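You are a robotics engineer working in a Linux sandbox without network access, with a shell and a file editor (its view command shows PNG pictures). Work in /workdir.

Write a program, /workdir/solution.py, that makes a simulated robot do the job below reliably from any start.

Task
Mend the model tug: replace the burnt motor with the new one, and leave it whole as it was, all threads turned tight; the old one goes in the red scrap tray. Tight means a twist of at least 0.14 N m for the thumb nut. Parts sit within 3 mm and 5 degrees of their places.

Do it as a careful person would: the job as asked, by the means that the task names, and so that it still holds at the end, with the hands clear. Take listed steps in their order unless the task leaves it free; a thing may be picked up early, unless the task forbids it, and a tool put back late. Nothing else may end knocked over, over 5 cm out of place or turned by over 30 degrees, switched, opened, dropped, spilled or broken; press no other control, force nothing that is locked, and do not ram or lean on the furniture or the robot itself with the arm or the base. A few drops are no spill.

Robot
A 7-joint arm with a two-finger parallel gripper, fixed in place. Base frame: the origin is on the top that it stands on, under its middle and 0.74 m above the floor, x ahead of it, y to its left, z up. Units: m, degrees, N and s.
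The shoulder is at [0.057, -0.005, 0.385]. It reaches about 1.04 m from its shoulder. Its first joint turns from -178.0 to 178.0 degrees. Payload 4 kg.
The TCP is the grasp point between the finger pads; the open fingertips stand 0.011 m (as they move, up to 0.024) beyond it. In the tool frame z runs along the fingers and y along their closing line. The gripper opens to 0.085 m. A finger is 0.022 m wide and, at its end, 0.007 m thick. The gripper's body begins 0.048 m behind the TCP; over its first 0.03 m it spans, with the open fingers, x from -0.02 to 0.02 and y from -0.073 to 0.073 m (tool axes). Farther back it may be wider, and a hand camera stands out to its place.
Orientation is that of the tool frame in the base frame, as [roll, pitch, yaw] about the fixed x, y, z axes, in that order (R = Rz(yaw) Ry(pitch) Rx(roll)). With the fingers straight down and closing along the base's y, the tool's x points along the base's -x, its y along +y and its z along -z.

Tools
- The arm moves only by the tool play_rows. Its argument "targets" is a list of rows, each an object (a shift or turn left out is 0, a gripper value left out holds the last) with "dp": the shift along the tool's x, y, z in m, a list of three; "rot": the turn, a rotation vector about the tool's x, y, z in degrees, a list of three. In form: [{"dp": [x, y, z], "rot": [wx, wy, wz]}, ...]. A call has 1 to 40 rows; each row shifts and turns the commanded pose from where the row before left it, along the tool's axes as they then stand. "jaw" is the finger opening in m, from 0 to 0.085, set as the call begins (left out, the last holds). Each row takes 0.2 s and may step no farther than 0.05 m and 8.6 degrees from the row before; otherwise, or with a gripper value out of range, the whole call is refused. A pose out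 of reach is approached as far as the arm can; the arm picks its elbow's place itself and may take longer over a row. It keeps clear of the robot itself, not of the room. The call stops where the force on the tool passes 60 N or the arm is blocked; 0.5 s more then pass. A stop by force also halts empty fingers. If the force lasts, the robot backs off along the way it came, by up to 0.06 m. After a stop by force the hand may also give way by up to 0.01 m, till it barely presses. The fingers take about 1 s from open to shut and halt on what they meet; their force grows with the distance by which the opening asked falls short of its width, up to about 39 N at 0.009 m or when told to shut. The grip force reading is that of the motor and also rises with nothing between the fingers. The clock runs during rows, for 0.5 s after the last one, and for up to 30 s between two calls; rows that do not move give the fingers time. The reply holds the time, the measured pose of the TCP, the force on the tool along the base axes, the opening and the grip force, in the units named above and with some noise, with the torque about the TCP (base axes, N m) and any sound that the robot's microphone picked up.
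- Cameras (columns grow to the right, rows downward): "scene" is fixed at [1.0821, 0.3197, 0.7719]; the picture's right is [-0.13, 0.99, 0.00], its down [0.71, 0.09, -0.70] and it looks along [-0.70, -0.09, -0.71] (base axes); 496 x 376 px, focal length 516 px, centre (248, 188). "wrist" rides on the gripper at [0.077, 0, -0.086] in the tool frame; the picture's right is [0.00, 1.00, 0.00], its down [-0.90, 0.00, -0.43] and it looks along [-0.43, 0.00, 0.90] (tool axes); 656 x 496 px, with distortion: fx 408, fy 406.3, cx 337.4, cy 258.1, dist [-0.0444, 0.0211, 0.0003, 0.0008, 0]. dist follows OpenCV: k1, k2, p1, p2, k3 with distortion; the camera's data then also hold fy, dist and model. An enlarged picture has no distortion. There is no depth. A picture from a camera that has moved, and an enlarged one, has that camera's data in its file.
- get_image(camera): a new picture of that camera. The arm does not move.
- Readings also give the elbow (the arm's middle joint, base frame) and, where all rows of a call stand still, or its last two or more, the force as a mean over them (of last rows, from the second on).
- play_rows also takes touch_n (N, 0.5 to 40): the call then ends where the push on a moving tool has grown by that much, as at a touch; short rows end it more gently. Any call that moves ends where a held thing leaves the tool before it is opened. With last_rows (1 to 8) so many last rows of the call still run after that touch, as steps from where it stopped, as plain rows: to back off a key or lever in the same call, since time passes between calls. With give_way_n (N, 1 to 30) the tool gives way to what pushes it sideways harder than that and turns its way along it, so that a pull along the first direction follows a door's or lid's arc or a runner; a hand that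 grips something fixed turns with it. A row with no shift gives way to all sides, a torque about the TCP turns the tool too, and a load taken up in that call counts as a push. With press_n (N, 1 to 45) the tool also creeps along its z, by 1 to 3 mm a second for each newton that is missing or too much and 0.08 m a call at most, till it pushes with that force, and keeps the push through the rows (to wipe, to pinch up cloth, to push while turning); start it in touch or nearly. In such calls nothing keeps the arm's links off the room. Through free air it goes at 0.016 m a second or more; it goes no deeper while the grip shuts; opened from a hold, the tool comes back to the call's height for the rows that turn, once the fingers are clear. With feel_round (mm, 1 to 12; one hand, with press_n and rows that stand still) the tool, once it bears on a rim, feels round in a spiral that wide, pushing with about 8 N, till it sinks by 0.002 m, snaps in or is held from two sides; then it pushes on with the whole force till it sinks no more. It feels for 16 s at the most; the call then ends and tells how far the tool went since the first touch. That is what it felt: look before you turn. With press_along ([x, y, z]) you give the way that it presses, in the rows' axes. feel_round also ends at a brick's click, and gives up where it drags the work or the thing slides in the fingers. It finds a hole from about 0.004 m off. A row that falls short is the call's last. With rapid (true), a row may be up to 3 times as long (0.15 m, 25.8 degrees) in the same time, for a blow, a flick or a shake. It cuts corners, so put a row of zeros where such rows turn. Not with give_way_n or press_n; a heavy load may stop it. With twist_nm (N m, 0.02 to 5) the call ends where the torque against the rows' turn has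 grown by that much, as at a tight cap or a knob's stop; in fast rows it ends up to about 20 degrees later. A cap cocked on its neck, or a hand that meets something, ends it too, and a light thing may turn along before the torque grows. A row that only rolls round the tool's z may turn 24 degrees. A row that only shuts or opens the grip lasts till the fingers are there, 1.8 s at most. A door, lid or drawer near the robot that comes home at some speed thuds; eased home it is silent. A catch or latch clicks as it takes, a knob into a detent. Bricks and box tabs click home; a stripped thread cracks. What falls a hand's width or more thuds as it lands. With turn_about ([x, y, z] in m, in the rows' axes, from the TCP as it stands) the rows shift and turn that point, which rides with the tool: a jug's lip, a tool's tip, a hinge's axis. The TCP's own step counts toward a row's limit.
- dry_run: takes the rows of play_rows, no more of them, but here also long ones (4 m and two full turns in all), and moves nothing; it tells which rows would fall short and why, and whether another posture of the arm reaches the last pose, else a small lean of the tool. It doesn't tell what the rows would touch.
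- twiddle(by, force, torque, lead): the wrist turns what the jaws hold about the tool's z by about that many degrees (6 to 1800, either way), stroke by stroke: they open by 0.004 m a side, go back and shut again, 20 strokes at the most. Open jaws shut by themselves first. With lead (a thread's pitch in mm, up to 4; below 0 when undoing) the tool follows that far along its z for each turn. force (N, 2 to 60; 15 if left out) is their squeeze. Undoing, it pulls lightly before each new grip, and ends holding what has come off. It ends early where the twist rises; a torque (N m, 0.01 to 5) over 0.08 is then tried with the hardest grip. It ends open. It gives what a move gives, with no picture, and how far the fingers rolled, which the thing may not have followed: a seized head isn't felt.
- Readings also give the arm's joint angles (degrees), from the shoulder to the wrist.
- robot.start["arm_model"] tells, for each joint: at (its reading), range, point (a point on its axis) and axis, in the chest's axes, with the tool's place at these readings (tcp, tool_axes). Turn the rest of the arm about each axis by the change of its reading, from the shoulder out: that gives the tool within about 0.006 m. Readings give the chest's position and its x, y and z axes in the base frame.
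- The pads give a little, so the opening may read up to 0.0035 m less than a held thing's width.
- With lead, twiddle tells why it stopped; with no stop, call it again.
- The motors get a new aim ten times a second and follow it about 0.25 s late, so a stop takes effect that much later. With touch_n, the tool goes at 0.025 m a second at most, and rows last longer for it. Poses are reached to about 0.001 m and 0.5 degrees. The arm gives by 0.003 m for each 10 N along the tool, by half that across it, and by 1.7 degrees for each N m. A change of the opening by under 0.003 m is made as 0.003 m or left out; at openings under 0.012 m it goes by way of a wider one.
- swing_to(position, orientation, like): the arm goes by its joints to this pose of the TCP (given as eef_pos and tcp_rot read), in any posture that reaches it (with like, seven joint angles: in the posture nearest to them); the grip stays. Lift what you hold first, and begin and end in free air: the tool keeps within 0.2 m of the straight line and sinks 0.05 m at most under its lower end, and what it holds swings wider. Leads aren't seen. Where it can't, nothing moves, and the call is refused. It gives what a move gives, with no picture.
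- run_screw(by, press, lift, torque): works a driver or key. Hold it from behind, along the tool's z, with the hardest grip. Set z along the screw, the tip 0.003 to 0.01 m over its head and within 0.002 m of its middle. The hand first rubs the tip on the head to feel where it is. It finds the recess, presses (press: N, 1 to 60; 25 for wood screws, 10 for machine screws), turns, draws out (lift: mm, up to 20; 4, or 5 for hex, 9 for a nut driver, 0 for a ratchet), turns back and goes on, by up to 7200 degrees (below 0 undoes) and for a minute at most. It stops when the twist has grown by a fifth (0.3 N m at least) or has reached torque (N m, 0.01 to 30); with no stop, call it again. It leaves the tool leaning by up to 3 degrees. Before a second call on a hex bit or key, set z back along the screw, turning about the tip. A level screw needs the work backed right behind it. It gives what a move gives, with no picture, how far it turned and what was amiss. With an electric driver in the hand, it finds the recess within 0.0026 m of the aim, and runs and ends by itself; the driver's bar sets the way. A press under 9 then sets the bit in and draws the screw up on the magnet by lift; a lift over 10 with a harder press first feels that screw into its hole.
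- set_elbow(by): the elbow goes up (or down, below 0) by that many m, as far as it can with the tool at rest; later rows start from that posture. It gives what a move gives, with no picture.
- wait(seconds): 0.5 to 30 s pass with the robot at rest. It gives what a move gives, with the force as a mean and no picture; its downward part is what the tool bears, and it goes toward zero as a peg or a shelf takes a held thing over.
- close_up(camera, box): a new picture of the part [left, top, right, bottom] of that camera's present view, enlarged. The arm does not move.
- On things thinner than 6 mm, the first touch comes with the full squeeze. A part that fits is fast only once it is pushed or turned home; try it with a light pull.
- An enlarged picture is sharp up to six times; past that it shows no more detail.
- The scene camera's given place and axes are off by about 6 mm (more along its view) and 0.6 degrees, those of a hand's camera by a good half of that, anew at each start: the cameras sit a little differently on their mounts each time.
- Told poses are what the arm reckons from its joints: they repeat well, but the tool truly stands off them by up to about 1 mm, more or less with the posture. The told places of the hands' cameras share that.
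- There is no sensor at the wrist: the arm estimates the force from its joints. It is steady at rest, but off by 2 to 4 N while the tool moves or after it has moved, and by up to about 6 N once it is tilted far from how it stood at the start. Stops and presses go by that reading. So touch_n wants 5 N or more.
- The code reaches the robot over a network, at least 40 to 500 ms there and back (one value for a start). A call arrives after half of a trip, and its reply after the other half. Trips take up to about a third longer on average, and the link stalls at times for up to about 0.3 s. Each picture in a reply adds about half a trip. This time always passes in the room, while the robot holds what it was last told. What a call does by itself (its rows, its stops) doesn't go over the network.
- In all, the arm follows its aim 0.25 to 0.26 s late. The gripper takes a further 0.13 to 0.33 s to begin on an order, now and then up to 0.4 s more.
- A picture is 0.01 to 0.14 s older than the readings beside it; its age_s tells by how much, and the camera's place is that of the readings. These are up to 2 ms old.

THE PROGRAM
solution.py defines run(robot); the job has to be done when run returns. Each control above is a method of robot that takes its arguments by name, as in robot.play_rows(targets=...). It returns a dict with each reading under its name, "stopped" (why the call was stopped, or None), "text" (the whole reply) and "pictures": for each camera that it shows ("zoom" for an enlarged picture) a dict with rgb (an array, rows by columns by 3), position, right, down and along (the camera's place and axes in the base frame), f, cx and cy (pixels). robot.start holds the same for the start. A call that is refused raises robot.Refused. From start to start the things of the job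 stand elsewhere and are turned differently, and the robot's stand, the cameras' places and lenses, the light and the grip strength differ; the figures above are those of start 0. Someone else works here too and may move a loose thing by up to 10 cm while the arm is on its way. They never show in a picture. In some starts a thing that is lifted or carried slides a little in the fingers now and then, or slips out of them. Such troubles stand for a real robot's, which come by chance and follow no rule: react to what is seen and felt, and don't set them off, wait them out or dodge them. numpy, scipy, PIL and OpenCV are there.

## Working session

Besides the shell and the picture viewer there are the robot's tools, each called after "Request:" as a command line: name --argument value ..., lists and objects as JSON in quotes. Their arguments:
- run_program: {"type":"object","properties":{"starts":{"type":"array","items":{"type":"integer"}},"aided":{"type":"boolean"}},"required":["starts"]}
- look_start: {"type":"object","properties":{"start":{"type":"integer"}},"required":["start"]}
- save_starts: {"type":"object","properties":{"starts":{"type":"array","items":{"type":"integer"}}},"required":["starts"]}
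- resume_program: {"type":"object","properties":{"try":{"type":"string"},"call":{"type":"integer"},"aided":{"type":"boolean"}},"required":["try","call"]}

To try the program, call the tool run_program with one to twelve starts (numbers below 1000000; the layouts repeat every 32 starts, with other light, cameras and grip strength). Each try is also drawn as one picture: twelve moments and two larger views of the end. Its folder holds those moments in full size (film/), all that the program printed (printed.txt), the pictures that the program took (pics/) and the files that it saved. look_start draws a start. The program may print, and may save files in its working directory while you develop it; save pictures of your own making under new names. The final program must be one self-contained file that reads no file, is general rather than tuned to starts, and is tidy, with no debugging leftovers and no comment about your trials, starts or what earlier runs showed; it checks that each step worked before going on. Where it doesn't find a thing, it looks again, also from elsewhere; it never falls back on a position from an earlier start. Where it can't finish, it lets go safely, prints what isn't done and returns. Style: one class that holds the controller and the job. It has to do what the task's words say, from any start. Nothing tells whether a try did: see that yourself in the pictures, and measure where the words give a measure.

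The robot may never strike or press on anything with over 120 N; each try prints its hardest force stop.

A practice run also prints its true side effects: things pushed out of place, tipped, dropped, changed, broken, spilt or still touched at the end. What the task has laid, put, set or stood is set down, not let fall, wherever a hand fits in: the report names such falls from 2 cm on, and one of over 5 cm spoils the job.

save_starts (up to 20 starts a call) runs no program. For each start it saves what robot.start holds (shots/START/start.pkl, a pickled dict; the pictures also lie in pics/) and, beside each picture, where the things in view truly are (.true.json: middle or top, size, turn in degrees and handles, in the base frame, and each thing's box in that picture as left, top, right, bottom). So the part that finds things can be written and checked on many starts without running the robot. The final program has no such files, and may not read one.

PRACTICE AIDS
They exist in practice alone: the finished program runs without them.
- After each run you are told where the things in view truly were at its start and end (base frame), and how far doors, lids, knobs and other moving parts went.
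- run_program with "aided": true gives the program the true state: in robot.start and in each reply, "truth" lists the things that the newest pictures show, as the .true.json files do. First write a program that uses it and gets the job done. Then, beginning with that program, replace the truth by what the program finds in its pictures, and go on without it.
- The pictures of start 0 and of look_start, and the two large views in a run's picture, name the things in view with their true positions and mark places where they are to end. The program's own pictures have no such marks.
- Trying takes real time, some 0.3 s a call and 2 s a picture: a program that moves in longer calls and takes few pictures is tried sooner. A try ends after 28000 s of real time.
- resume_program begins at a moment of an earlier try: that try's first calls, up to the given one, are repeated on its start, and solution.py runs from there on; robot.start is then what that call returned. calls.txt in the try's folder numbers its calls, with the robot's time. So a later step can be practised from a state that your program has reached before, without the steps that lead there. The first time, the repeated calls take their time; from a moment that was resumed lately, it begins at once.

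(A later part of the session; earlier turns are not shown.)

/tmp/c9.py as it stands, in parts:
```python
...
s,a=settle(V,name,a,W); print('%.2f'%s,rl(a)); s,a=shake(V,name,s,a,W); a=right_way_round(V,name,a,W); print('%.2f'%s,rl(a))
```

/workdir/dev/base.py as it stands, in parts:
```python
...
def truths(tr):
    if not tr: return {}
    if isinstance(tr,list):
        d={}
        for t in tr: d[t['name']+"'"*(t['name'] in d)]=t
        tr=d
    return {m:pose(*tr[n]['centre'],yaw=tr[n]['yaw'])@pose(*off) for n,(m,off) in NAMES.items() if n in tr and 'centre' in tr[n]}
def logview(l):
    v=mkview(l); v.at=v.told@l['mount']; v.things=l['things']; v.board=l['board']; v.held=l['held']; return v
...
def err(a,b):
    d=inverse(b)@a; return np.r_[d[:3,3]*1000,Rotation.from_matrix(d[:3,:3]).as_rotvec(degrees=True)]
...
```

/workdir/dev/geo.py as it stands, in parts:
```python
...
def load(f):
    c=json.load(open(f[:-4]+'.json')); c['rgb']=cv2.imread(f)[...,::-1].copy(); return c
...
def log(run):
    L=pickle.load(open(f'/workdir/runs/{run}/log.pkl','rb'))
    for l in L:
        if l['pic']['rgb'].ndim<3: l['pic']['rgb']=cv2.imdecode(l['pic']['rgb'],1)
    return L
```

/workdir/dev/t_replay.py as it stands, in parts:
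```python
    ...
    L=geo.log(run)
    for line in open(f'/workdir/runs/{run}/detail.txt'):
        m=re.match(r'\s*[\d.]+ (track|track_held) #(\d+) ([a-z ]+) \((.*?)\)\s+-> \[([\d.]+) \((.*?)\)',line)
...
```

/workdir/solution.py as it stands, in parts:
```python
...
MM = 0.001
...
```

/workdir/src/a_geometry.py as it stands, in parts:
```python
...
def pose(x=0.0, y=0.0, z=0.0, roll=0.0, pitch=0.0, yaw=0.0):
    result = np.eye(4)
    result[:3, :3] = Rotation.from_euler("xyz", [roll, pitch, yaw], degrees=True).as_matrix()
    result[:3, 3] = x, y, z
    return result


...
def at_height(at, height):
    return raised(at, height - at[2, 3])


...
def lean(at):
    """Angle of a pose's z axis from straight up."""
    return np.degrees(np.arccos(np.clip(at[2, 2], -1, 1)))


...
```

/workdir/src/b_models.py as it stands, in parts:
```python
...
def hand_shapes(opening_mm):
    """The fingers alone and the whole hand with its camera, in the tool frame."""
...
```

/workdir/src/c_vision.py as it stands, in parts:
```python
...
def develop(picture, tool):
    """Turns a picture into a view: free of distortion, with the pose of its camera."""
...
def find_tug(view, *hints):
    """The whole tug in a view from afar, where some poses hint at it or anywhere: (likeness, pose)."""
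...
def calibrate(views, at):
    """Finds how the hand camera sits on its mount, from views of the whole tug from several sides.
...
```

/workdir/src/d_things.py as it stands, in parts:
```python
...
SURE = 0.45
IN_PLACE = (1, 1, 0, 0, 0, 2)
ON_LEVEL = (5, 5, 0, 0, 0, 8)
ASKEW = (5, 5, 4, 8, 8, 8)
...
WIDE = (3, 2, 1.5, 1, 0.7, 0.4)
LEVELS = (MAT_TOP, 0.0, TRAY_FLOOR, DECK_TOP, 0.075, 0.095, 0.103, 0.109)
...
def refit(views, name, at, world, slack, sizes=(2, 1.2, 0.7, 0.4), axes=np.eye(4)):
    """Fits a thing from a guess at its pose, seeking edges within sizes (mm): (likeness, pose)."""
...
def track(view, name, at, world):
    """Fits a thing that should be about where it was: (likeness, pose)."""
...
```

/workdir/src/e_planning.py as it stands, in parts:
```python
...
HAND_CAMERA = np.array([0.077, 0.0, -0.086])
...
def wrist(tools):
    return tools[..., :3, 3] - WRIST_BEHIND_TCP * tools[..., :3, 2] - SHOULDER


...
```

```bash
cd /workdir && python - <<'EOF'
import cv2,numpy as np
ims=[]
for n in (179,195,199,205,212,218,228,239,245,249,253,455):
    im=cv2.imread(f'runs/056_start1025/pics/{n:03d}_wrist.png'); cv2.putText(im,str(n),(5,25),0,0.9,(255,0,255),2); ims.append(im)
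cv2.imwrite('view/a.png',np.vstack([np.hstack(ims[i:i+3]) for i in range(0,12,3)]))
EOF
sed -n 694,828p solution.py; sed -n 853,903p solution.py; sed -n 525,577p solution.py
```

```text
def blockers(world, name):
    return [(PARTS[other].form, at, 0.5 * MM) for other, at in world.items() if other != name]


@cache
def ways_to_lie(name):
    thing, ways = PARTS[name], []
    for rest, yaw in product(thing.rests, range(0, 360, 15)):
        way = pose(yaw=yaw) @ rest
        if all(abs(way @ twin - other).max() > 0.05 for other in ways for twin in thing.twins):
            ways.append(way)
    return ways


def height_range(name, at):
    heights = carry(at, PARTS[name].form.outer)[:, 2]
    return heights.min(), heights.max()


def tipped(name, at):
    """Angle by which a thing is off standing the right way up."""
    return min(lean(at @ twin) for twin in PARTS[name].twins)


def mismatch(name, at, place):
    """Distance and angle between a thing and a place, whichever twin of it suits best."""
    if PARTS[name].twins is ROUND:
        return distance(at, place), lean(inverse(place) @ at)
    return distance(at, place), min(turn_between(at @ twin, place) for twin in PARTS[name].twins)


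def laid_flat(name, at):
    """The nearest pose in which a thing lies on one of its faces, and the angle to it."""
    thing = PARTS[name]
    ups = [at[:3, :3] @ twin[:3, :3] @ rest[2, :3] for rest in thing.rests for twin in thing.twins]
    up = max(ups, key=lambda axis: axis[2])
    return spun(at, leant(up, UP)), lean(leant(up, UP))


def roof_levels(world):
    """The height of the deckhouse's upper face, if it is known."""
    walls = PARTS["deckhouse"].form.corners[0]
    return tuple(carry(at, walls)[:, 2].max() for name, at in world.items() if name == "deckhouse")


def borne(world, name, point, level, radius):
    """Tells whether there is something to stand on at this level, within a radius of a point."""
    shapes = [(form, at) for form, at, _ in blockers(world, name)]
    if level <= MAT_TOP:
        return all(clearance(np.array([[*point[:2], level + 4 * MM]]), *placed)[0] > 0 for placed in shapes)
    below = np.c_[np.r_[[point[:2]], circle(radius, *point[:2], 8)], np.full(9, level - MM)]
    return any(clearance(below, *placed).min() < 0.3 * MM for placed in shapes)


def buried(name, at, shapes):
    """Tells whether a thing at a pose would reach into any of some placed shapes."""
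    points = carry(at, PARTS[name].form.outer)
    return any(clearance(points, form, place).min() < -3 * MM for form, place, *_ in shapes)


def refit(views, name, at, world, slack, sizes=(2, 1.2, 0.7, 0.4), axes=np.eye(4)):
    """Fits a thing from a guess at its pose, seeking edges within sizes (mm): (likeness, pose)."""
    form, others = PARTS[name].form, blockers(world, name)
    scale = MM * views[0].focal[0] / distance(views[0].at, at)
    fitted = fit(views, form, at, others, slack, [max(2, round(size * scale)) for size in sizes], axes)
    if PARTS[name].twins is ROUND:
        spin = inverse(fitted) @ at
        fitted = fitted @ pose(yaw=np.degrees(np.arctan2(spin[1, 0] - spin[0, 1], spin[0, 0] + spin[1, 1])))
    marks = np.array([likeness(view, form, fitted, others) for view in views])
    return marks[:, 0] @ marks[:, 1] / max(marks[:, 1].sum(), 0.2), fitted


def in_sight(view, name, world):
    """What share of a thing a view should show."""
    return likeness(view, PARTS[name].form, world[name], blockers(world, name))[1]


def settle(views, name, at, world):
    """Fits a thing askew, and flat on each level that may bear it; the best: (likeness, pose)."""
    form = PARTS[name].form
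    score, free = refit(views, name, at, world, ASKEW, WIDE)
    propped = any(gap(form, free, other, other_at, 4 * MM) < 4 * MM for other, other_at, _ in blockers(world, name))
    found = [(score - (0.07 if propped else 0.2), free)]
    flat, angle = laid_flat(name, free)
    ray = flat[:3, 3] - views[0].at[:3, 3]
    for level in LEVELS + roof_levels(world):
        drop = resting(form, flat, level)[2, 3] - flat[2, 3]
        if angle < 15 and abs(drop) < 8 * MM and borne(world, name, flat[:3, 3], level, 0.3 * max(form.high)):
            score, placed = refit(views, name, shifted(flat, ray * drop / ray[2]), world, ON_LEVEL)
            found.append((score - 0.03 * (level == 0), placed))
    return best(found)


def credit(views, name, score, at, world):
    """Marks a fit down if the thing would be mostly out of sight, upset or inside another: (likeness, pose)."""
    others = blockers(world, name)
    share = np.mean([likeness(view, PARTS[name].form, at, others)[1] for view in views])
    return score * min(1.0, share / 0.5) * (not buried(name, at, others)) - 0.04 * (tipped(name, at) > 45), at


def shake(views, name, score, at, world):
    """Fits a thing that may lean on something from tilted guesses, as long as these do better: (likeness, pose)."""
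    for _ in range(4 if score > 0.2 and PARTS[name].pinches else 0):
        ray = unit(at[:3, 3] - views[0].at[:3, 3])
        starts = [shifted(spun(at, leant(UP, unit(np.r_[side, 1]))), ray * depth)
                  for side, depth in product(circle(0.35, corners=6), (-0.01, 0.01))]
        fits = [refit(views, name, start, world, (8, 8, 8, 15, 15, 15), (6, 4) + WIDE) for start in starts]
        other = best(credit(views, name, *found, world) for found in fits)
        if other[0] < score + 0.08:
            break
        score, at = other[0] - 0.07, other[1]
    return score, at


def fallen(views, name, last, world):
    """Fits a thing that has come down on whatever lies under a pose: (likeness, pose)."""
    form, others = PARTS[name].form, blockers(world, name)
    while height_range(name, last)[0] > MAT_TOP and not buried(name, last, others):
        last = raised(last, -2 * MM)
    at = best(sweep(views[0], form, turned(last, yaw), others, 0.04) for yaw in range(-24, 25, 6))[1]
    return credit(views, name, *shake(views, name, *settle(views, name, at, world), world), world)


def right_way_round(views, name, at, world):
    """Of the poses that give a thing the same outline, the one that suits its details and what sits on it."""
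    def worth(way):
        seats = {other: way @ seat for other, (parent, seat) in SEATS.items() if parent == name and other not in world}
        seen = {other: seat for other, seat in seats.items()
                if refit(views, other, seat, world | {name: way}, IN_PLACE)[0] > SURE}
        return len(seen) + refit(views, name, way, world | seen, IN_PLACE)[0]

    return max((at @ pose(yaw=turn) for turn in PARTS[name].turns), key=worth)


def seek(views, name, world, area):
    """Looks for a thing lying any way on any level, mostly on a placed shape: all (likeness, pose)."""
    view, thing, others = views[0], PARTS[name], blockers(world, name)
    span = np.sort(thing.form.high - thing.form.low)
    size = span[1] * view.focal[0] / view.at[2, 3]
    clear = ~cover(view, view.screens)
    likely, taken = cover(view, [(*area, 0)]), cover(view, others)
    pixels = [pixel for cue in thing.cues for allowed in (likely & ~taken, likely & taken, ~likely)
              for pixel in patches(view, cue, size, 3, (clear & allowed).astype(np.float32))]
    guesses = []
    for pixel, level in product(pixels, (MAT_TOP, DECK_TOP, 0.1, *roof_levels(world)) if thing.pinches else [MAT_TOP]):
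        if borne(world, name, on_level(view, pixel, level + span[0] / 2), level, span[1] / 2):
            for way in ways_to_lie(name):
                lying = resting(thing.form, way, level)
                start = shifted(lying, on_level(view, pixel, level + span[0] / 2) * (1, 1, 0))
                worth, at = sweep(view, thing.form, start, others, 0.5 * span[2] + 0.006, max(2.0, size / 20))
                guesses.append((worth - 0.02 * (tipped(name, at) > 45), at))
    found, tried = [], []
    for worth, at in ranked(guesses):
        near = [other for other in tried if distance(at, other) < 0.03]
        alike = [other for other in near if distance(at, other) < 0.008 and turn_between(at, other) < 20]
        if len(tried) < 14 and len(near) < 4 and not alike and worth > 0.4 and not buried(name, at, others):
            tried.append(at)
            at = refit([view], name, at, world, ON_LEVEL, (4, 3, 2))[1]
            score, at = settle(views, name, at, world) if thing.pinches else track(view, name, at, world)
            found.append(credit(views, name, score, at, world))
    return found


# ---------------------------------------------------------------- planning

SHOULDER = np.array([0.06, 0.0, 0.385])
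WRIST_BEHIND_TCP = 0.3095
HAND_CAMERA = np.array([0.077, 0.0, -0.086])
MAST = np.array([-0.03, 0.167, 0.0])
ROBOT_STAND = shape([prism(circle(115, corners=16), 0, 63), box(-115, 124, -130, 225, 62, 105),
                     prism(circle(70, 60, 0, 8), 105, 450), prism(circle(45, *MAST[:2] / MM, 8), 105, 700)], 12)
# The way from behind the robot's mast to its front, with the hand drawn in over the shoulder: the tool's distance
# from the shoulder, its height over it and the joint angles.
ROUND_THE_MAST = [(0.2, -0.005, [165, -13, 0, 123, 0, 70, 90]), (0.06, 0.155, [165, -34, 0, 102, 0, 111, 90]),
                  (0.06, 0.155, [60, -34, 0, 102, 0, 111, 90]), (0.2, -0.005, [60, -13, 0, 123, 0, 70, 90])]
# The repair board that the tug stands on, the table, and the room that the hand leaves to the leaflet.
BOARD = shape([box(-380, 380, -210, 150, 0, 10)], 50)
TABLE = shape([box(-900, 900, -900, 900, -50, 0)], 100)
LEAFLET = shape([prism([(160, 0), (420, 0), (420, 275), (352, 275)], -300, 360, at=ALONG_X)], 30)
CELL = 0.01
CELLS = np.array([[(x * CELL, y * CELL, MAT_TOP) for x in range(-36, 37)] for y in range(-24, 25)])
SEARCH_GRID = np.array([(x * CELL, y * CELL, 0.02) for x in range(-45, 46, 5) for y in range(-25, 16, 5)])
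SLANTS = np.array([pose(pitch=tilt) for tilt in np.unique(np.outer((1, -1), (0, 8, 16, 24, 32, 39, 45, 51, 58, 64)))])



def fit(views, form, at, others, slack, reaches, axes=np.eye(4)):
    """Moves a shape till its edges lie on those in the views.

    slack tells how far it may be off along and about the axes (mm, degrees);
    reaches are the distances in pixels within which edges are sought, round by round.
    """
    firmness = 1 / (np.r_[np.multiply(slack[:3], MM), np.radians(slack[3:])] + 1e-7) ** 2
    moved = np.zeros(6)
    for reach in reaches:
        shown = [(view, seen_edges(view, form, at, others)) for view in views]
        for _ in range(3):
            frame = axes.copy()
            frame[:3, 3] = at[:3, 3]
            matrix, pull = np.diag(firmness), -firmness * moved
            for view, index in shown:
                if len(index):
                    offset, weight, points, gradient = edge_equations(view, form, at, index, reach)
                    lever = levers(points, gradient, frame)
                    matrix += (lever.T * weight) @ lever
                    pull += (lever.T * weight) @ offset
            step = np.linalg.solve(matrix, pull)
            moved += step
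            at = frame @ nudge(step) @ inverse(frame) @ at
    return at


def seen_skin(view, form, at, others):
    rays = unit(carry(inverse(at), view.at[:3, 3]) - form.skin)
    index = np.flatnonzero((rays * form.outward).sum(1) > 0.25)
    return index[unblocked(view, carry(at, form.skin[index]), [(form, at, -0.05 * MM)] + others)]


def likeness(view, form, at, others):
    """How well a shape at a pose explains a view (0 to 1), and what share of it is in sight."""
    edges = seen_edges(view, form, at, others)
    skin = seen_skin(view, form, at, others)
    if len(edges) < 12 or len(skin) < 3:
        return 0.0, 0.0
    offset, strength = match_edges(view, *expected_edges(view, form, at, edges), 3)
    grain = max(1.0, 0.3 * MM * view.focal[0] / distance(view.at, at))
    outline = np.average(strength * np.exp(-0.5 * (offset / grain) ** 2), weights=form.weight[edges])
    u, v = np.round(project(view, carry(at, form.skin[skin]))).astype(int).T
    tints = form.tints[skin]
    marks = tint_likeness(view, view.rgb[v, u])[tints, np.arange(len(skin))]
    kinds, counts = np.unique(tints, return_counts=True)
    colour = np.exp(np.average([np.log(marks[tints == kind].mean() + 0.02) for kind in kinds],
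                               weights=np.minimum(counts, 8)))
    share = form.weight[edges].sum() / form.weight[facing_edges(view, form, at)].sum()
    return outline ** 0.65 * colour ** 0.35, share
```

View /workdir/view/a.png

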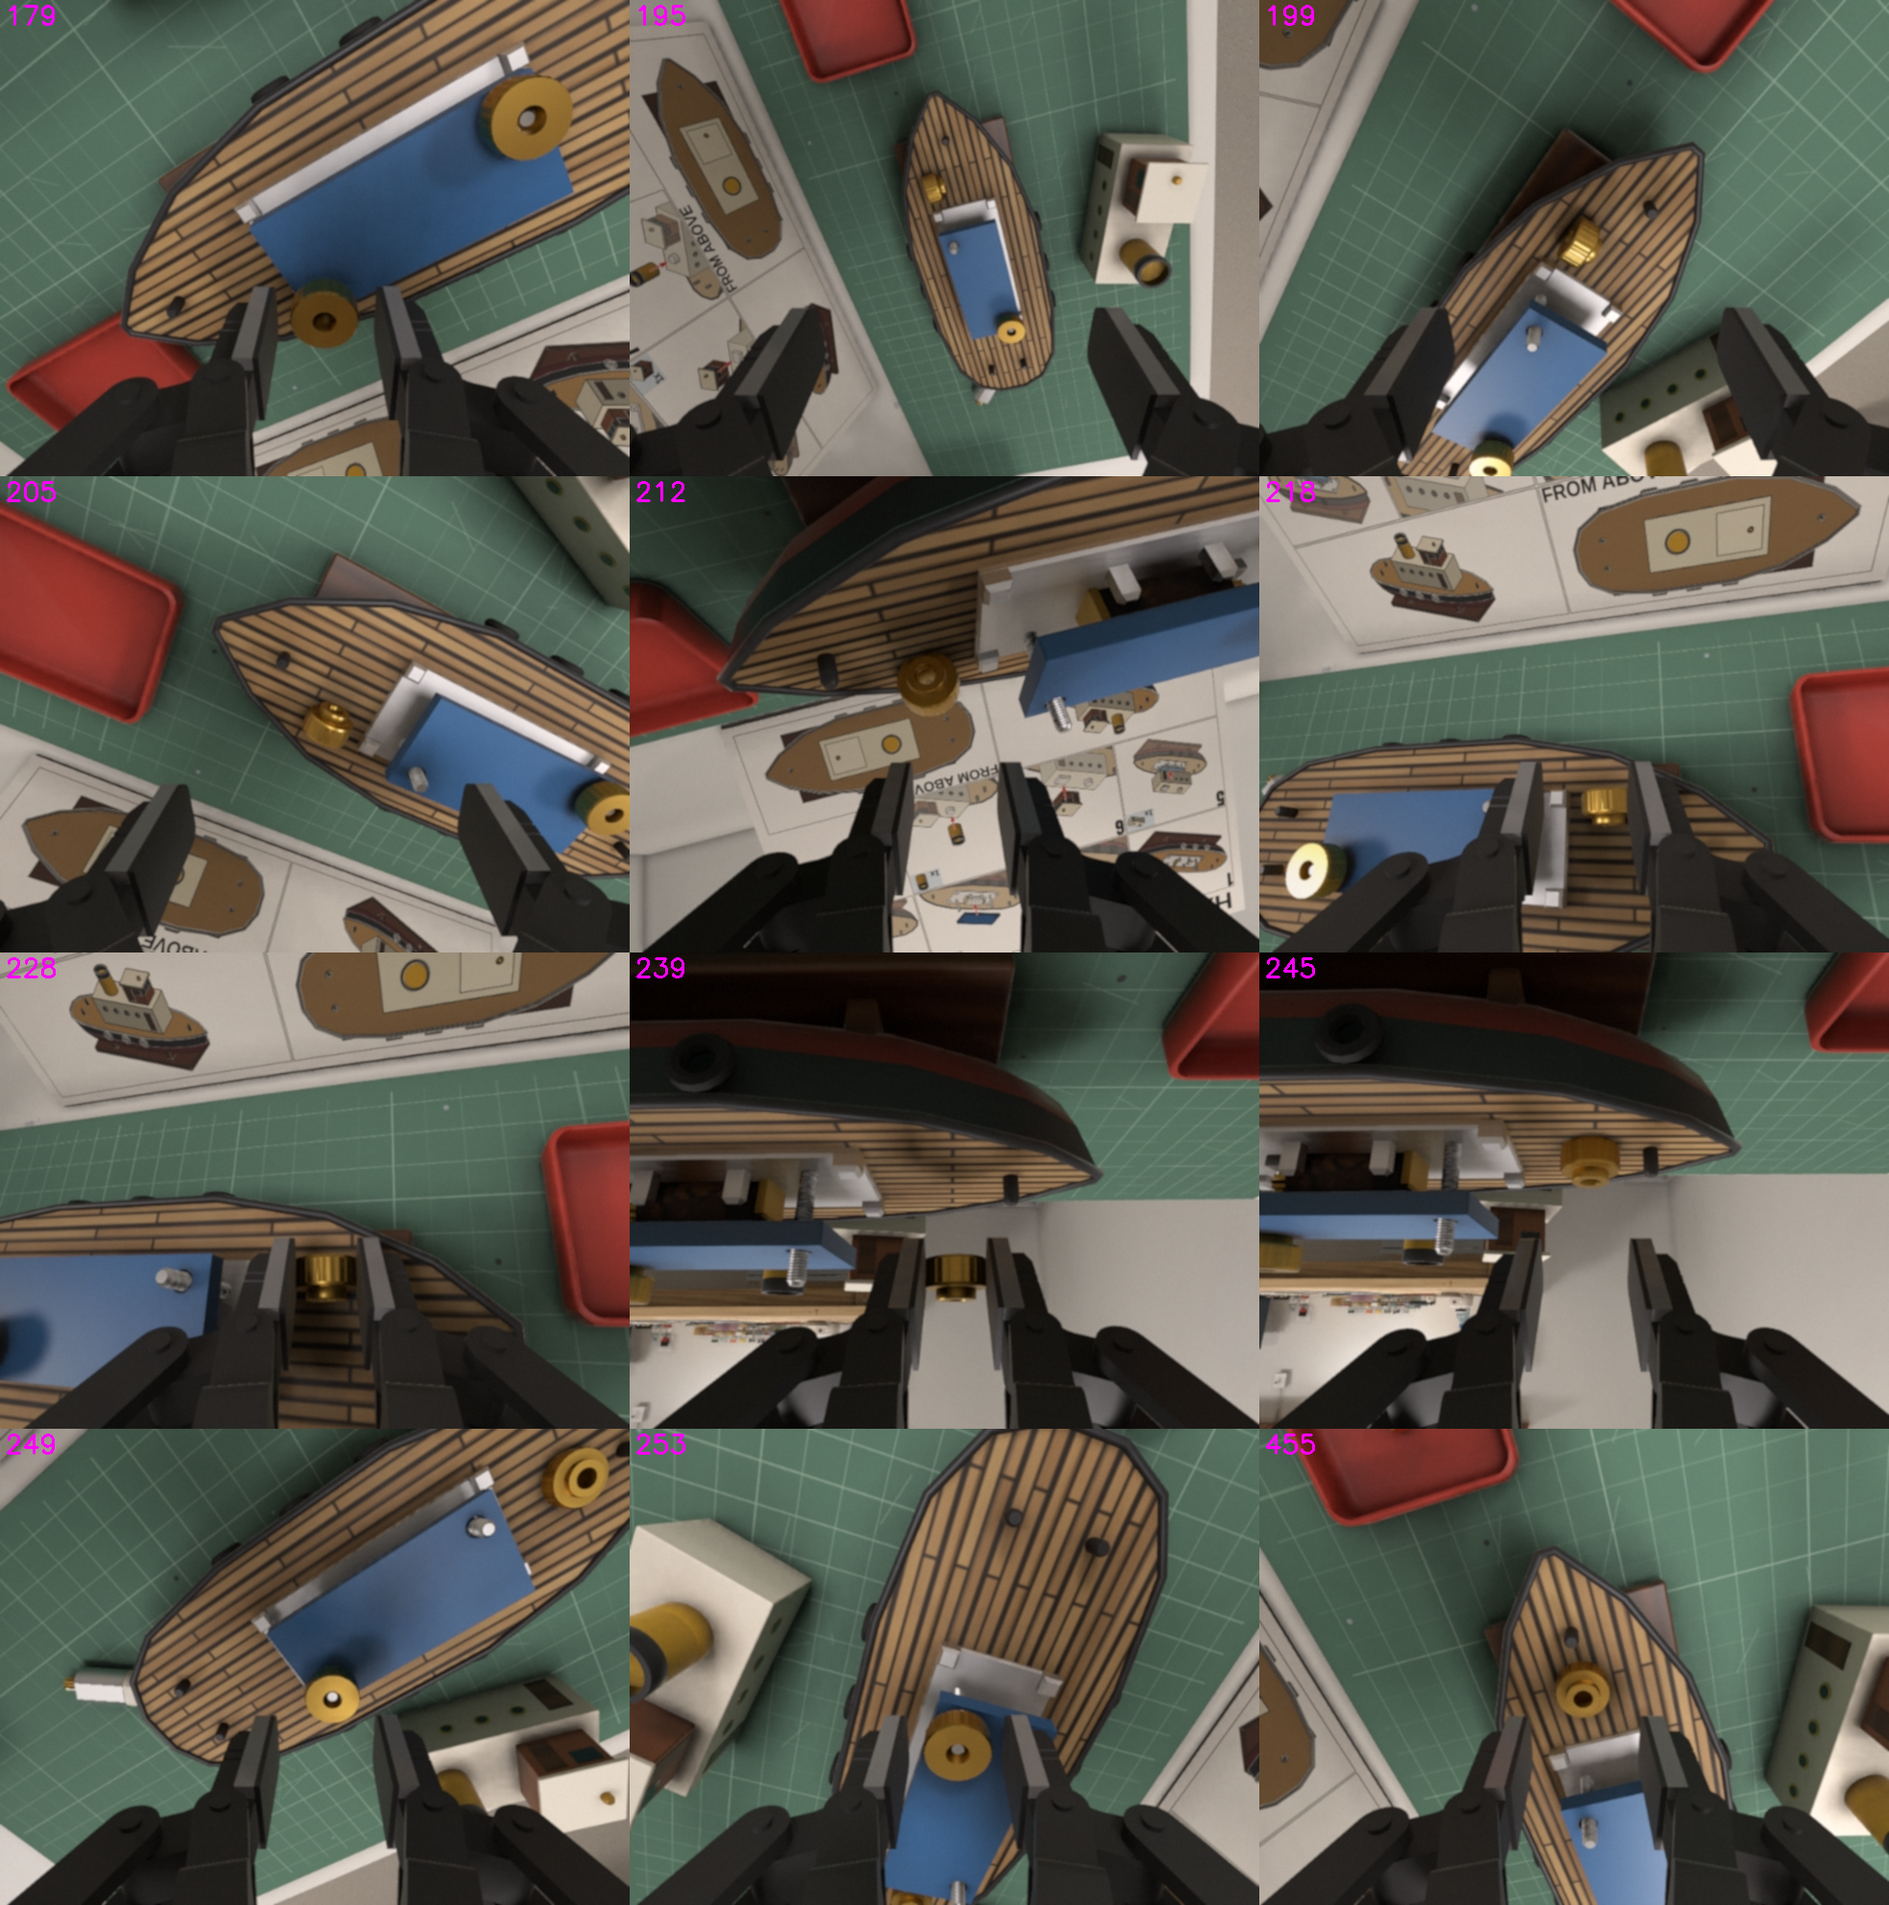

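```bash
cd /workdir; ls runs/*/log.pkl | wc -l; du -sh runs; df -h . | tail -1; cat dev/geo.py | head -50; cat dev/sc_drop.py dev/sc_toss.py | head -120; sed -n 420,524p solution.py; sed -n 340,360p solution.py; nproc
```

```text
80
2.9G	runs
/dev/vda        252G  4.5G   77G   6% /
import numpy as np, cv2, pickle, json
np.set_printoptions(precision=4, suppress=True, linewidth=160)
def proj(c,P):
    P=np.asarray(P,float); q=(P-np.array(c['position']))@np.array([c['right'],c['down'],c['along']]).T
    x,y=q[...,0]/q[...,2],q[...,1]/q[...,2]
    if 'dist' in c:
        k1,k2,p1,p2,k3=c['dist']; r=x*x+y*y; s=1+r*(k1+r*(k2+r*k3))
        x,y=x*s+2*p1*x*y+p2*(r+2*x*x),y*s+p1*(r+2*y*y)+2*p2*x*y
    return np.stack([c['f']*x+c['cx'],c.get('fy',c['f'])*y+c['cy']],-1)
def ray(c,uv):
    K=np.array([[c['f'],0,c['cx']],[0,c.get('fy',c['f']),c['cy']],[0,0,1]])
    x,y=cv2.undistortPoints(np.array([[uv]],float),K,np.array(c.get('dist',[0]*5),float))[0,0]
    d=x*np.array(c['right'])+y*np.array(c['down'])+np.array(c['along']); return np.array(c['position']),d/np.linalg.norm(d)
def onz(c,uv,z):
    o,d=ray(c,uv); return o+d*(z-o[2])/d[2]
def tri(obs):
    A=np.zeros((3,3)); b=np.zeros(3)
    for c,uv in obs:
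        o,d=ray(c,uv); M=np.eye(3)-np.outer(d,d); A+=M; b+=M@o
    return np.linalg.solve(A,b)
def load(f):
    c=json.load(open(f[:-4]+'.json')); c['rgb']=cv2.imread(f)[...,::-1].copy(); return c
def start(s): return pickle.load(open(f'/workdir/shots/{s}/start.pkl','rb'))
def log(run):
    L=pickle.load(open(f'/workdir/runs/{run}/log.pkl','rb'))
    for l in L:
        if l['pic']['rgb'].ndim<3: l['pic']['rgb']=cv2.imdecode(l['pic']['rgb'],1)
    return L
def scenario(m):
    """opens the jaws in mid-carry on a few legs, to test the recovery"""
    rng=np.random.default_rng(int(abs(sum(m.robot.start['joint angles']))*10)+int(m.robot.start['pictures']['scene']['rgb'].sum()%1000)+SEED)
    todo=[LEGS[i] for i in rng.permutation(len(LEGS))[:COUNT]]; print('drops',todo)
    state={}; put=m.put; move=m.move
    def put2(name,parent,place):
        seated=parent==SEATS[name][0] and distance(place,SEATS[name][1])<0.01
        leg=(name,'in' if seated else 'out')
        if leg in todo: todo.remove(leg); state['armed']=rng.uniform(0.05,0.95)
        return put(name,parent,place)
    def move2(path,step=0.035,**o):
        if 'armed' in state and m.held and len(path)>1:
            k=int(state.pop('armed')*len(path))
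            if k: move(path[:k],step)
            det('DROP',m.held,_rel(m.things()[m.held])); w=m.width
            move(path[k:k+2],step,jaw=min(0.085,w+0.012)); m.robot.wait(seconds=0.5); m.set_jaw(0.0)
        return move(path,step,**o)
    m.put,m.move=put2,move2
    m.run()
SEED=0; COUNT=3
LEGS=[('fore nut','out'),('aft nut','out'),('clamp','out'),('burnt motor','out'),('new motor','in'),('clamp','in'),('fore nut','in'),('aft nut','in'),('deckhouse','out'),('deckhouse','in')]
def scenario(m):
    """lets parts fall at random over the hull, several times, and recovers them"""
    rng=np.random.default_rng(int(abs(sum(m.robot.start['joint angles']))*10)+int(m.robot.start['pictures']['scene']['rgb'].sum()%1000)+SEED)
    def toss(name,x,y,z):
        mv=m.plan(name,'aside'); m.pick(name,mv[0])
        goal=turned(m.things()[name],rng.uniform(-25,25)); goal[:3,3]=carry(m.board,np.array([x,y,z]))
        m.travel(goal@inverse(m.load[name])); det('DROP',name,_rel(m.things()[name]))
        m.let_go(m.width+0.012); m.lose(name); m.robot.wait(seconds=1.5); m.find_missing()
        print(name,_rel(m.world[name]),end=' '); t=m.reply['t']
        m.bring(name,'aside'); print('ok %.0fs'%(m.reply['t']-t))
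    u=rng.uniform; side=lambda:rng.choice([-1,1])
    m.insist(m.survey,4); m.move_deckhouse('aside'); m.bring('fore nut','aside')
    try:
        for k in range(3): toss('fore nut',u(-.1,.1),side()*u(0.01,.06),.135)
    except RuntimeError as e: print('FAIL',e); m.missing.clear()
    if m.held: return m.stand_clear()
    m.bring('aft nut','aside'); m.bring('clamp','aside')
    try:
        for k in range(2): toss('clamp',u(-.1,.1),side()*u(.045,.09),.135)
    except RuntimeError as e: print('FAIL',e)
    m.stand_clear()
SEED=0
    red, green, blue = np.moveaxis(np.log(colours + 6) - view.mat.astype(np.float32), -1, 0)
    return np.array([np.exp(-((red - green - r) ** 2 + (blue - green - b) ** 2) / (2 * wide ** 2))
                     * np.clip(0.5 + np.minimum(green - low, high - green) / 0.4, 0, 1)
                     for r, b, wide, low, high, _ in TINTS.values()])


def develop(picture, tool):
    """Turns a picture into a view: free of distortion, with the pose of its camera."""
    focal = np.array([picture["f"], picture.get("fy", picture["f"])])
    centre = np.array([picture["cx"], picture["cy"]]) - 0.5
    rgb = picture["rgb"].astype(np.float32)
    if "dist" in picture:
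        matrix = np.array([[focal[0], 0, centre[0]], [0, focal[1], centre[1]], [0, 0, 1]])
        maps = cv2.initUndistortRectifyMap(matrix, np.array(picture["dist"], float), None, matrix,
                                           rgb.shape[1::-1], cv2.CV_32FC1)
        rgb = cv2.remap(rgb, *maps, cv2.INTER_CUBIC, borderMode=cv2.BORDER_REPLICATE)
    told = np.eye(4)
    told[:3, :3] = Rotation.from_matrix(
        np.array([picture["right"], picture["down"], picture["along"]]).T).as_matrix()
    told[:3, 3] = picture["position"]
    return SimpleNamespace(rgb=cv2.GaussianBlur(np.clip(rgb, 0, 255), (0, 0), 0.7), focal=focal,
                           centre=centre, told=told, at=told, tool=tool, screens=[], mat=mat_colour(rgb), maps=None)


def project(view, points):
    local = carry(inverse(view.at), points)
    return local[..., :2] / np.maximum(local[..., 2:], 1e-3) * view.focal + view.centre


def in_frame(view, pixels, border):
    size = np.array(view.rgb.shape[1::-1])
    return ((pixels >= border) & (pixels < size - border)).all(-1)


def unblocked(view, points, shapes, border=4):
    """Tells which points are in the picture with none of some placed, swollen shapes in front of them."""
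    free = in_frame(view, project(view, points), border)
    for placed in shapes + view.screens:
        if free.any():
            free[free] = ~hidden(points[free], view.at[:3, 3], *placed)
    return free


def facing_edges(view, form, at):
    """Indices of the rim points of a shape that lie on an outline or a crease."""
    rays = unit(carry(inverse(at), view.at[:3, 3]) - form.rim)
    left, right = (rays * form.left).sum(1), (rays * form.right).sum(1)
    creased = form.sharp & (np.minimum(left, right) > 0.15)
    return np.flatnonzero(((left * right < 0) | creased) & (abs((rays * form.along).sum(1)) < 0.95))


def seen_edges(view, form, at, others):
    index = facing_edges(view, form, at)
    return index[unblocked(view, carry(at, form.rim[index]), [(form, at, -0.05 * MM)] + others)]


def expected_edges(view, form, at, index):
    """Pixels of some rim points, the normals there and the change of colour along these."""
    points = carry(at, form.rim[index])
    pixels = project(view, points)
    normals = unit(project(view, points + MM * form.along[index] @ at[:3, :3].T) - pixels)[:, ::-1] * [1, -1]
    rays = carry(inverse(at), view.at[:3, 3]) - form.rim[index]
    left, right = form.left[index], form.right[index]
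    sees_left, sees_right = ((rays * face).sum(1, keepdims=True) > 0 for face in (left, right))
    both = sees_left & sees_right
    inward = np.where(both, left - right, -left - right) @ at[:3, :3].T
    key = form.left_key[index] * sees_left + form.right_key[index] * sees_right * np.where(both, -1, 1)
    side = ((project(view, points + MM * inward) - pixels) * normals).sum(1, keepdims=True)
    return pixels, normals, unit(key) * np.sign(side)


def match_edges(view, pixels, normals, keys, reach):
    """Looks across each expected edge for the real one: its offset in pixels and its strength."""
    steps = np.arange(-reach - 2, reach + 3)
    lines = pixels[:, None] + steps[:, None] * normals[:, None]
    sideways = normals[:, None, ::-1] * [1, -1]
    colours = sum(cv2.remap(view.rgb, (lines + k * sideways).astype(np.float32), None,
                            cv2.INTER_LINEAR, borderMode=cv2.BORDER_REPLICATE) for k in (-1.5, 0, 1.5)) / 3
    change = (colours[:, 2:] - colours[:, :-2]) / 2
    slope = np.linalg.norm(change, axis=2)
    before, here, after = slope[:, :-2], slope[:, 1:-1], slope[:, 2:]
    agrees = np.clip(1 + 4 * (unit(change[:, 1:-1]) * keys[:, None]).sum(2), 0.05, 1)
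    strength = here ** 2 / (here ** 2 + 16) * agrees * (here >= np.maximum(before, after))
    worth = strength * here / (here + 6) * np.exp(-0.5 * (steps[2:-2] / reach) ** 2)
    chosen = np.arange(len(pixels)), worth.argmax(1)
    before, here, after = before[chosen], here[chosen], after[chosen]
    fine = 0.5 * (before - after) / np.minimum(before - 2 * here + after, -1e-6)
    return steps[2:-2][chosen[1]] + np.clip(fine, -0.5, 0.5), strength[chosen]


def edge_equations(view, form, at, index, reach):
    """Misfit of a shape's edges (px), its weights, the points and the misfit's gradients there."""
    points = carry(at, form.rim[index])
    pixels, normals, keys = expected_edges(view, form, at, index)
    offset, strength = match_edges(view, pixels, normals, keys, reach)
    local = carry(inverse(view.at), points)
    across = normals * view.focal / local[:, 2:]
    gradient = np.c_[across, -(across * local[:, :2]).sum(1) / local[:, 2]] @ view.at[:3, :3].T
    weight = form.weight[index] * strength / (1 + (offset / (0.5 * reach)) ** 2) ** 2
    return offset, weight, points, gradient


def levers(points, gradient, frame):
    """How the misfits change with small shifts and turns along a frame's axes."""
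    return np.c_[gradient @ frame[:3, :3], np.cross(points - frame[:3, 3], gradient) @ frame[:3, :3]]
            prism(circle(48, corners=8), -360, -165)]
    return shape(fingers, 8), shape(fingers + body, 8)


def part(solids, spacing, cues, twins=(np.eye(4),), rests=((0, 0),), pinches=(), turns=(0,)):
    """A thing with the tints to seek it by, the turns that leave it alike and the ways it can lie.

    A pinch is the closing line (axis of the thing, or None for level and across its x axis), the width there,
    the point between the pads, how far the fingertips may reach past that point (all mm) and its cost.
    turns are the angles about its z axis at which only its details tell it apart.
    """
    return SimpleNamespace(form=shape(solids, spacing), cues=cues.split(), pinches=pinches, twins=twins,
                           rests=[pose(0, 0, 0, *rest) for rest in rests], turns=turns)


def motor(cap, can, flats):
    return part(motor_solids(cap, can, flats), 2, cap + " brass", [pose(), pose(roll=180)],
                [(0, 0), (90, 0), (0, 90)],
                [(1, 24, (0, 0, 0), (5, 2), 0), (0, 51, (-5.5, 0, 0), (5, 1), 20), (2, 20, (0, 0, 0), (5, 2), 30),
                 (1, 24, (13, 0, 0), (4,), 35), (1, 24, (-13, 0, 0), (4,), 35), (None, 24, (0, 0, 0), (4,), 32)])

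2
```

```bash
cd /workdir && cat > dev/plain.py <<'EOF'
exec(open('/workdir/dev/base.py').read())
def layout(s):
    T=json.load(open(glob.glob(f'/workdir/shots/{s}/pics/*scene.true.json')[0])); T=T if isinstance(T,list) else T.get('things',T)
    return truths({t['name']:t for t in T if 'centre' in t})
CAM=np.eye(4); CAM[:3,:3]=Rotation.from_matrix(np.array([[0,1,0],[-.9,0,-.43],[-.43,0,.9]]).T).as_matrix(); CAM[:3,3]=HAND_CAMERA
def plain(run,n,o=33,mount=np.eye(4)):
    c=geo.load(f'/workdir/runs/{run}/pics/{n:03d}_wrist.png'); v=develop(c,np.eye(4)); v.tool=v.told@inverse(CAM); v.at=v.told@mount
    v.screens=[(hand_shapes(o)[0],v.tool,0.0015)]; v.n=n; return v
def numbers(run): return sorted(int(f.split('/')[-1].split('_')[0]) for f in glob.glob(f'/workdir/runs/{run}/pics/*wrist.png'))
def calib(run):
    H=at_height(layout(int(run.split('start')[1])%32)['deckhouse'],0); vs=[plain(run,n,85) for n in numbers(run)[1:5]]
    return calibrate(vs,find_tug(vs[0],H)[1])
EOF
cat > dev/t_flip.py <<'EOF'
exec(open('/workdir/dev/plain.py').read())
run='056_start1025'; mount,H,mis=calib(run); print(mis)
FLIP=pose(z=0.0043,roll=180)
for n,p in ((245,(.086,0,.079)),(249,(.086,0,.079)),(455,(.086,0,.079)),(481,(.04,.013,.11)),(484,(.04,.013,.11)),(505,(.04,.013,.11)),(543,(.04,.013,.11)),(491,(-.086,0,.079)),(520,(-.04,-.013,.116)),(524,(-.04,-.013,.116))):
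    v=plain(run,n,33,mount); h=track(v,'hull',H,{})[1]; w={'hull':h}
    s,a=track(v,'fore nut',h@pose(*p),w); s2,a2=track(v,'fore nut',h@pose(*p,roll=180),w); s3,a3=refit([v],'fore nut',a@FLIP,w,ASKEW)
    print(n,'%.2f'%s,err(a,h),'flipped %.2f'%s2,err(a2,h)[:3],lean(a2).round(),'%.2f'%s3)
print(ON_LEVEL,ASKEW,IN_PLACE,WIDE,SURE,LEVELS)
EOF
python dev/t_flip.py
```

```text
0.12525286041606787
245 0.49 [89.25 12.59 79.   -0.   -0.    0.  ] flipped 0.64 [89.07  1.89 79.  ] 180.0 0.67
249 0.59 [86.93  2.85 79.   -0.    0.   -0.  ] flipped 0.74 [88.89  1.94 79.  ] 180.0 0.75
455 0.59 [88.91  1.8  75.4  -0.59  0.29 -0.  ] flipped 0.71 [88.7   1.98 79.  ] 180.0 0.74
481 0.67 [ 38.56  13.28 102.1    0.     0.     0.  ] flipped 0.72 [ 40.16  12.95 110.  ] 180.0 0.72
484 0.66 [ 38.1   13.28 102.1   -0.    -0.     0.  ] flipped 0.72 [ 39.65  12.86 110.  ] 180.0 0.71
505 0.64 [ 39.81  13.94 109.81   9.39  -1.98   0.  ] flipped 0.70 [ 39.57  12.71 110.  ] 180.0 0.68
543 0.61 [ 39.77  12.67 106.26  -0.44   0.51   0.  ] flipped 0.70 [ 40.06  12.54 110.  ] 180.0 0.71
491 0.83 [-85.51   0.76  79.     0.     0.     0.  ] flipped 0.50 [-88.28   1.46  79.  ] 180.0 0.57
520 0.80 [-40.02 -13.09 116.     0.    -0.    -0.  ] flipped 0.50 [-42.05 -12.48 116.  ] 180.0 0.54
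524 0.83 [-40.21 -12.96 116.     0.     0.     0.  ] flipped 0.52 [-40.98 -12.98 121.42] 179.0 0.61
(5, 5, 0, 0, 0, 8) (5, 5, 4, 8, 8, 8) (1, 1, 0, 0, 0, 2) (3, 2, 1.5, 1, 0.7, 0.4) 0.45 (0.01, 0.0, 0.014, 0.072, 0.075, 0.095, 0.103, 0.109)
```

```bash
cd /workdir && sed -n 262,308p solution.py && cat > dev/t_flips.py <<'EOF'
import sys,glob,re,os; PART=int(sys.argv[1]); sys.argv=sys.argv[:1]
exec(open('/workdir/dev/base.py').read())
FL={'fore nut':pose(z=0.0043,roll=180),'aft nut':pose(z=0.0043,roll=180),'clamp':pose(roll=180),'funnel':pose(roll=180),'new motor':pose(yaw=180),'burnt motor':pose(yaw=180)}
out=[]
runs=sorted(os.path.basename(os.path.dirname(f)) for f in glob.glob('/workdir/runs/*/log.pkl'))
for run in runs[PART::2]:
    try: L=geo.log(run); lines=open(f'/workdir/runs/{run}/detail.txt').readlines()
    except Exception: continue
    for line in lines:
        m=re.match(r'\s*[\d.]+ (track) #(\d+) ([a-z ]+) \((.*?)\)\s+-> \[([\d.]+) \((.*?)\)',line)
        if not m or m[3] not in FL or float(m[5])<0.45: continue
        try: v=logview(L[int(m[2])])
        except Exception: continue
        if v.board is None or m[3] not in v.things: continue
        P=lambda t:(lambda x:v.board@pose(*np.multiply(x[:3],MM),*x[3:]))([float(k) for k in t.replace('|',' ').split()])
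        a=P(m[6]); s1,a1=refit([v],m[3],a,v.things,ASKEW,WIDE); s2,a2=refit([v],m[3],a@FL[m[3]],v.things,ASKEW,WIDE)
        out.append((run,int(m[2]),m[3],float(m[5]),s1,s2,lean(a),a,v.o))
pickle.dump(out,open(f'/workdir/dev/flips{PART}.pkl','wb'))
EOF
ls runs/*/log.pkl | sed 's/runs.//;s/.log.pkl//' | tr '\n' ' '; (OMP_NUM_THREADS=1 python dev/t_flips.py 0 & OMP_NUM_THREADS=1 python dev/t_flips.py 1; wait) 2>&1 | tail -5
python - <<'EOF'
import pickle,numpy as np
o=sum((pickle.load(open(f'/workdir/dev/flips{k}.pkl','rb')) for k in (0,1)),[])
for n in sorted({x[2] for x in o}):
    d=np.array([x[4]-x[5] for x in o if x[2]==n]); print(n,len(d),np.percentile(d,[0,1,5,25,50]).round(2))
for x in sorted(o,key=lambda x:x[4]-x[5])[:60]: print(x[:3],np.round(x[3:7],2),round(x[8]*1000))
EOF
```

```text
def hull_solids():
    """The hull on its stand; the origin is on the table under the motor, x points to the bow."""
    port = [(-145, 12), (-135, 32), (-110, 46), (-60, 53), (30, 53), (80, 43), (120, 24), (145, 3)]
    deck = [(x, -y) for x, y in port] + port[::-1]
    plain = {"seen": False}
    return ([prism(deck, 45, 71.9, "wood", "", **plain), prism(np.multiply(deck, 0.8), 20, 45, **plain),
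             box(-88, 88, -42, 42, 10, 22, **plain), box(-59.4, 59.4, -25, 25, 72, 75, "white", ""),
             box(20.4, 23.4, -8, 8, 75, 87.5, **plain), box(-34, -21, -7, 7, 75, 79, **plain)]
            + [rod((*a, 72.1), (*b, 72.1), 1.9, "dark") for a, b in zip(deck, deck[1:] + deck[:1])]
            + [box(52 * s, 60 * s, 18 * t, 25.5 * t, 75, 82, **plain) for s, t in SIGNS]
            + [box(13 * s, 19 * s, 12.5 * t, 16.4 * t, 75, 86.5, **plain) for s, t in SIGNS]
            + [prism(circle(3, x, y, 8), 75, 114, **plain) for x, y in STUDS.values()]
            + [prism(circle(3, x, y, 8), 72, 85, **plain) for x, y in ((113, 0), (-112, 16), (-112, -16))])


def deckhouse_solids(at=np.eye(4)):
    """The walls, the open underside, the doors and the pegs for the funnel and the wheelhouse."""
    return [box(-63.4, 63.4, -28.9, 28.9, -25.5, 25, "white", at=at),
            mark(rectangle(-60.4, 60.4, -25.9, 25.9), 25.5, at @ pose(roll=180), "white"),
            *[mark(rectangle(40.3, 55.3, -25 * s, 12 * s), 28.9, at @ pose(roll=90 * s)) for s in (1, -1)],
            prism(circle(8.1, -30, 0, 16), 25, 34.5, at=at), box(21.3, 45.7, -11, 11, 25, 33.5, at=at)]


def wheelhouse_solids(at=np.eye(4)):
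    """The roof, the walls, the lamp and the socket."""
    return [box(-22.8, 22.8, -21.8, 21.8, 14.5, 17.2, "white", at=at),
            box(-19.5, 19.5, -19.5, 19.5, -17.5, 14.5, "brown", at=at),
            prism(circle(2.9, 11.2, 0, 10), 17.2, 22.2, "polished", at=at),
            mark(rectangle(-13, 13, -12, 12), 17.5, at @ pose(roll=180))]


def funnel_solids(at=np.eye(4)):
    """The wall, its black band and the bores at both ends."""
    return [prism(circle(13.4), -20, 12.2, "yellow", at=at), prism(circle(13.7), 12.2, 20, "", "dark", at=at),
            prism(circle(11.3), 0, 20.1, at=at), mark(circle(10), 20, at @ pose(roll=180))]


def motor_solids(cap, can, flats):
    section = np.delete(np.clip(circle(11.85), (-12, -9.8), (12, 9.8)), [5, 6, 7, 17, 18, 19], 0)
    return [prism(section, -20, 12.1, can, at=ALONG_X), prism(section, 12.1, 20, cap, at=ALONG_X),
            prism(circle(4.1, corners=14), -31, -24, "brass", at=ALONG_X),
            box(-19.9, 12, -6.1, 6.1, -9.9, 9.9, flats, "", seen=flats != can)]


def tray_solids():
019_start0 019_start11 019_start12 019_start16 019_start2 019_start3 019_start4 019_start5 019_start6 019_start7 019_start8 019_start9 020_start36 020_start37 020_start4 020_start44 020_start48 020_start50 022_start53 023_start102 023_start105 023_start99 024_start0 025_start0 026_start37 026_start6 027_start1 027_start3 027_start4 027_start5 027_start8 028_start0 028_start4 029_start2 030_start131 030_start146 034_start211 035_start2 035_start5 036_start0 036_start1 036_start11 036_start2 036_start4 036_start5 036_start7 036_start9 037_start2 037_start5 037_start7 038_start0 038_start1 038_start3 038_start5 039_start1 039_start5 040_start1 040_start5 041_start258 041_start268 041_start271 041_start276 041_start278 041_start279 042_start257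 043_start257 044_start257 046_start257 046_start276 046_start290 046_start307 047_start276 047_start307 048_start1 049_start1 050_start276 050_start307 053_start1017 054_start1017 055_start1017 aft nut 106 [-0.05  0.    0.03  0.1   0.22]
burnt motor 48 [0.07 0.08 0.09 0.2  0.26]
clamp 120 [0.   0.01 0.03 0.05 0.06]
fore nut 183 [-0.    0.02  0.03  0.06  0.23]
funnel 59 [0.29 0.3  0.36 0.42 0.45]
new motor 57 [0.1  0.13 0.23 0.34 0.37]
('027_start4', 43, 'aft nut') [ 0.51  0.72  0.77 90.  ] 38
('041_start268', 39, 'aft nut') [ 0.67  0.71  0.71 90.  ] 37
('027_start3', 30, 'fore nut') [  0.63   0.68   0.68 180.  ] 29
('027_start3', 29, 'clamp') [0.87 0.86 0.86 0.  ] 85
('027_start5', 35, 'clamp') [0.81 0.84 0.83 0.  ] 85
('028_start4', 52, 'clamp') [0.77 0.78 0.77 0.  ] 85
('027_start3', 54, 'fore nut') [  0.68   0.73   0.71 180.  ] 37
('037_start2', 15, 'clamp') [0.89 0.9  0.89 0.  ] 85
('027_start1', 29, 'fore nut') [  0.7    0.74   0.72 180.  ] 38
('027_start3', 33, 'fore nut') [  0.73   0.73   0.71 180.  ] 36
('027_start4', 45, 'aft nut') [ 0.48  0.63  0.61 90.  ] 20
('027_start4', 49, 'aft nut') [ 0.5   0.63  0.61 90.  ] 20
('027_start1', 53, 'fore nut') [  0.66   0.7    0.67 180.  ] 36
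('027_start3', 38, 'fore nut') [  0.7    0.74   0.71 180.  ] 38
('027_start4', 39, 'aft nut') [  0.72   0.74   0.71 180.  ] 37
('027_start1', 69, 'fore nut') [  0.66   0.71   0.68 180.  ] 36
('030_start131', 39, 'aft nut') [0.67 0.63 0.61 0.  ] 36
('027_start3', 50, 'fore nut') [  0.7    0.73   0.7  180.  ] 38
('027_start3', 37, 'fore nut') [  0.72   0.75   0.73 180.  ] 38
('027_start3', 74, 'fore nut') [  0.7    0.74   0.71 180.  ] 36
('028_start4', 68, 'clamp') [0.77 0.78 0.75 0.  ] 44
('027_start3', 70, 'fore nut') [  0.72   0.75   0.72 180.  ] 36
('027_start3', 34, 'fore nut') [  0.7    0.74   0.71 180.  ] 36
('027_start3', 17, 'clamp') [0.82 0.77 0.74 0.  ] 85
('027_start3', 49, 'fore nut') [  0.68   0.72   0.69 180.  ] 38
('023_start99', 44, 'clamp') [0.82 0.82 0.79 0.  ] 44
('027_start3', 45, 'fore nut') [  0.71   0.74   0.71 180.  ] 38
('027_start1', 70, 'fore nut') [  0.68   0.73   0.69 180.  ] 36
('027_start4', 57, 'aft nut') [ 0.49  0.64  0.61 90.  ] 20
('027_start3', 66, 'fore nut') [  0.72   0.74   0.7  180.  ] 36
('046_start257', 39, 'aft nut') [0.59 0.63 0.59 0.  ] 36
('027_start1', 33, 'fore nut') [  0.7    0.74   0.7  180.  ] 36
('027_start3', 59, 'fore nut') [  0.66   0.71   0.68 180.  ] 21
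('027_start3', 46, 'fore nut') [  0.68   0.71   0.68 180.  ] 38
('027_start3', 58, 'fore nut') [  0.71   0.75   0.71 180.  ] 37
('046_start257', 41, 'clamp') [0.88 0.88 0.84 0.  ] 60
('023_start99', 43, 'clamp') [0.88 0.9  0.86 0.  ] 60
('027_start1', 30, 'fore nut') [  0.69   0.73   0.69 180.  ] 38
('026_start37', 48, 'clamp') [0.85 0.81 0.77 0.  ] 60
('026_start37', 38, 'clamp') [0.83 0.82 0.78 0.  ] 60
('046_start290', 24, 'clamp') [0.73 0.68 0.64 0.  ] 85
('027_start3', 47, 'fore nut') [  0.69   0.73   0.69 180.  ] 22
('037_start5', 14, 'clamp') [0.88 0.89 0.85 0.  ] 85
('041_start268', 35, 'clamp') [0.79 0.84 0.79 7.21] 85
('046_start257', 35, 'clamp') [0.87 0.88 0.84 0.  ] 85
('028_start4', 67, 'clamp') [0.85 0.85 0.81 0.  ] 60
('027_start3', 42, 'fore nut') [  0.72   0.76   0.72 180.  ] 38
('030_start131', 36, 'aft nut') [ 0.69  0.67  0.63 90.  ] 37
('027_start3', 73, 'fore nut') [  0.71   0.74   0.7  180.  ] 36
('030_start131', 35, 'clamp') [0.88 0.9  0.86 0.  ] 85
('027_start4', 53, 'aft nut') [ 0.49  0.62  0.58 90.  ] 20
('028_start4', 34, 'clamp') [0.8  0.8  0.76 0.  ] 85
('026_start6', 52, 'clamp') [0.89 0.9  0.85 0.  ] 60
('022_start53', 74, 'clamp') [0.83 0.84 0.79 0.  ] 85
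('027_start1', 71, 'fore nut') [  0.69   0.73   0.68 180.  ] 20
('046_start257', 47, 'clamp') [0.83 0.84 0.79 0.  ] 44
('022_start53', 38, 'clamp') [0.78 0.8  0.76 0.  ] 44
('027_start3', 71, 'fore nut') [  0.65   0.7    0.66 180.  ] 20
('027_start3', 62, 'fore nut') [  0.73   0.75   0.71 180.  ] 38
('027_start1', 43, 'fore nut') [  0.66   0.7    0.65 180.  ] 20
```

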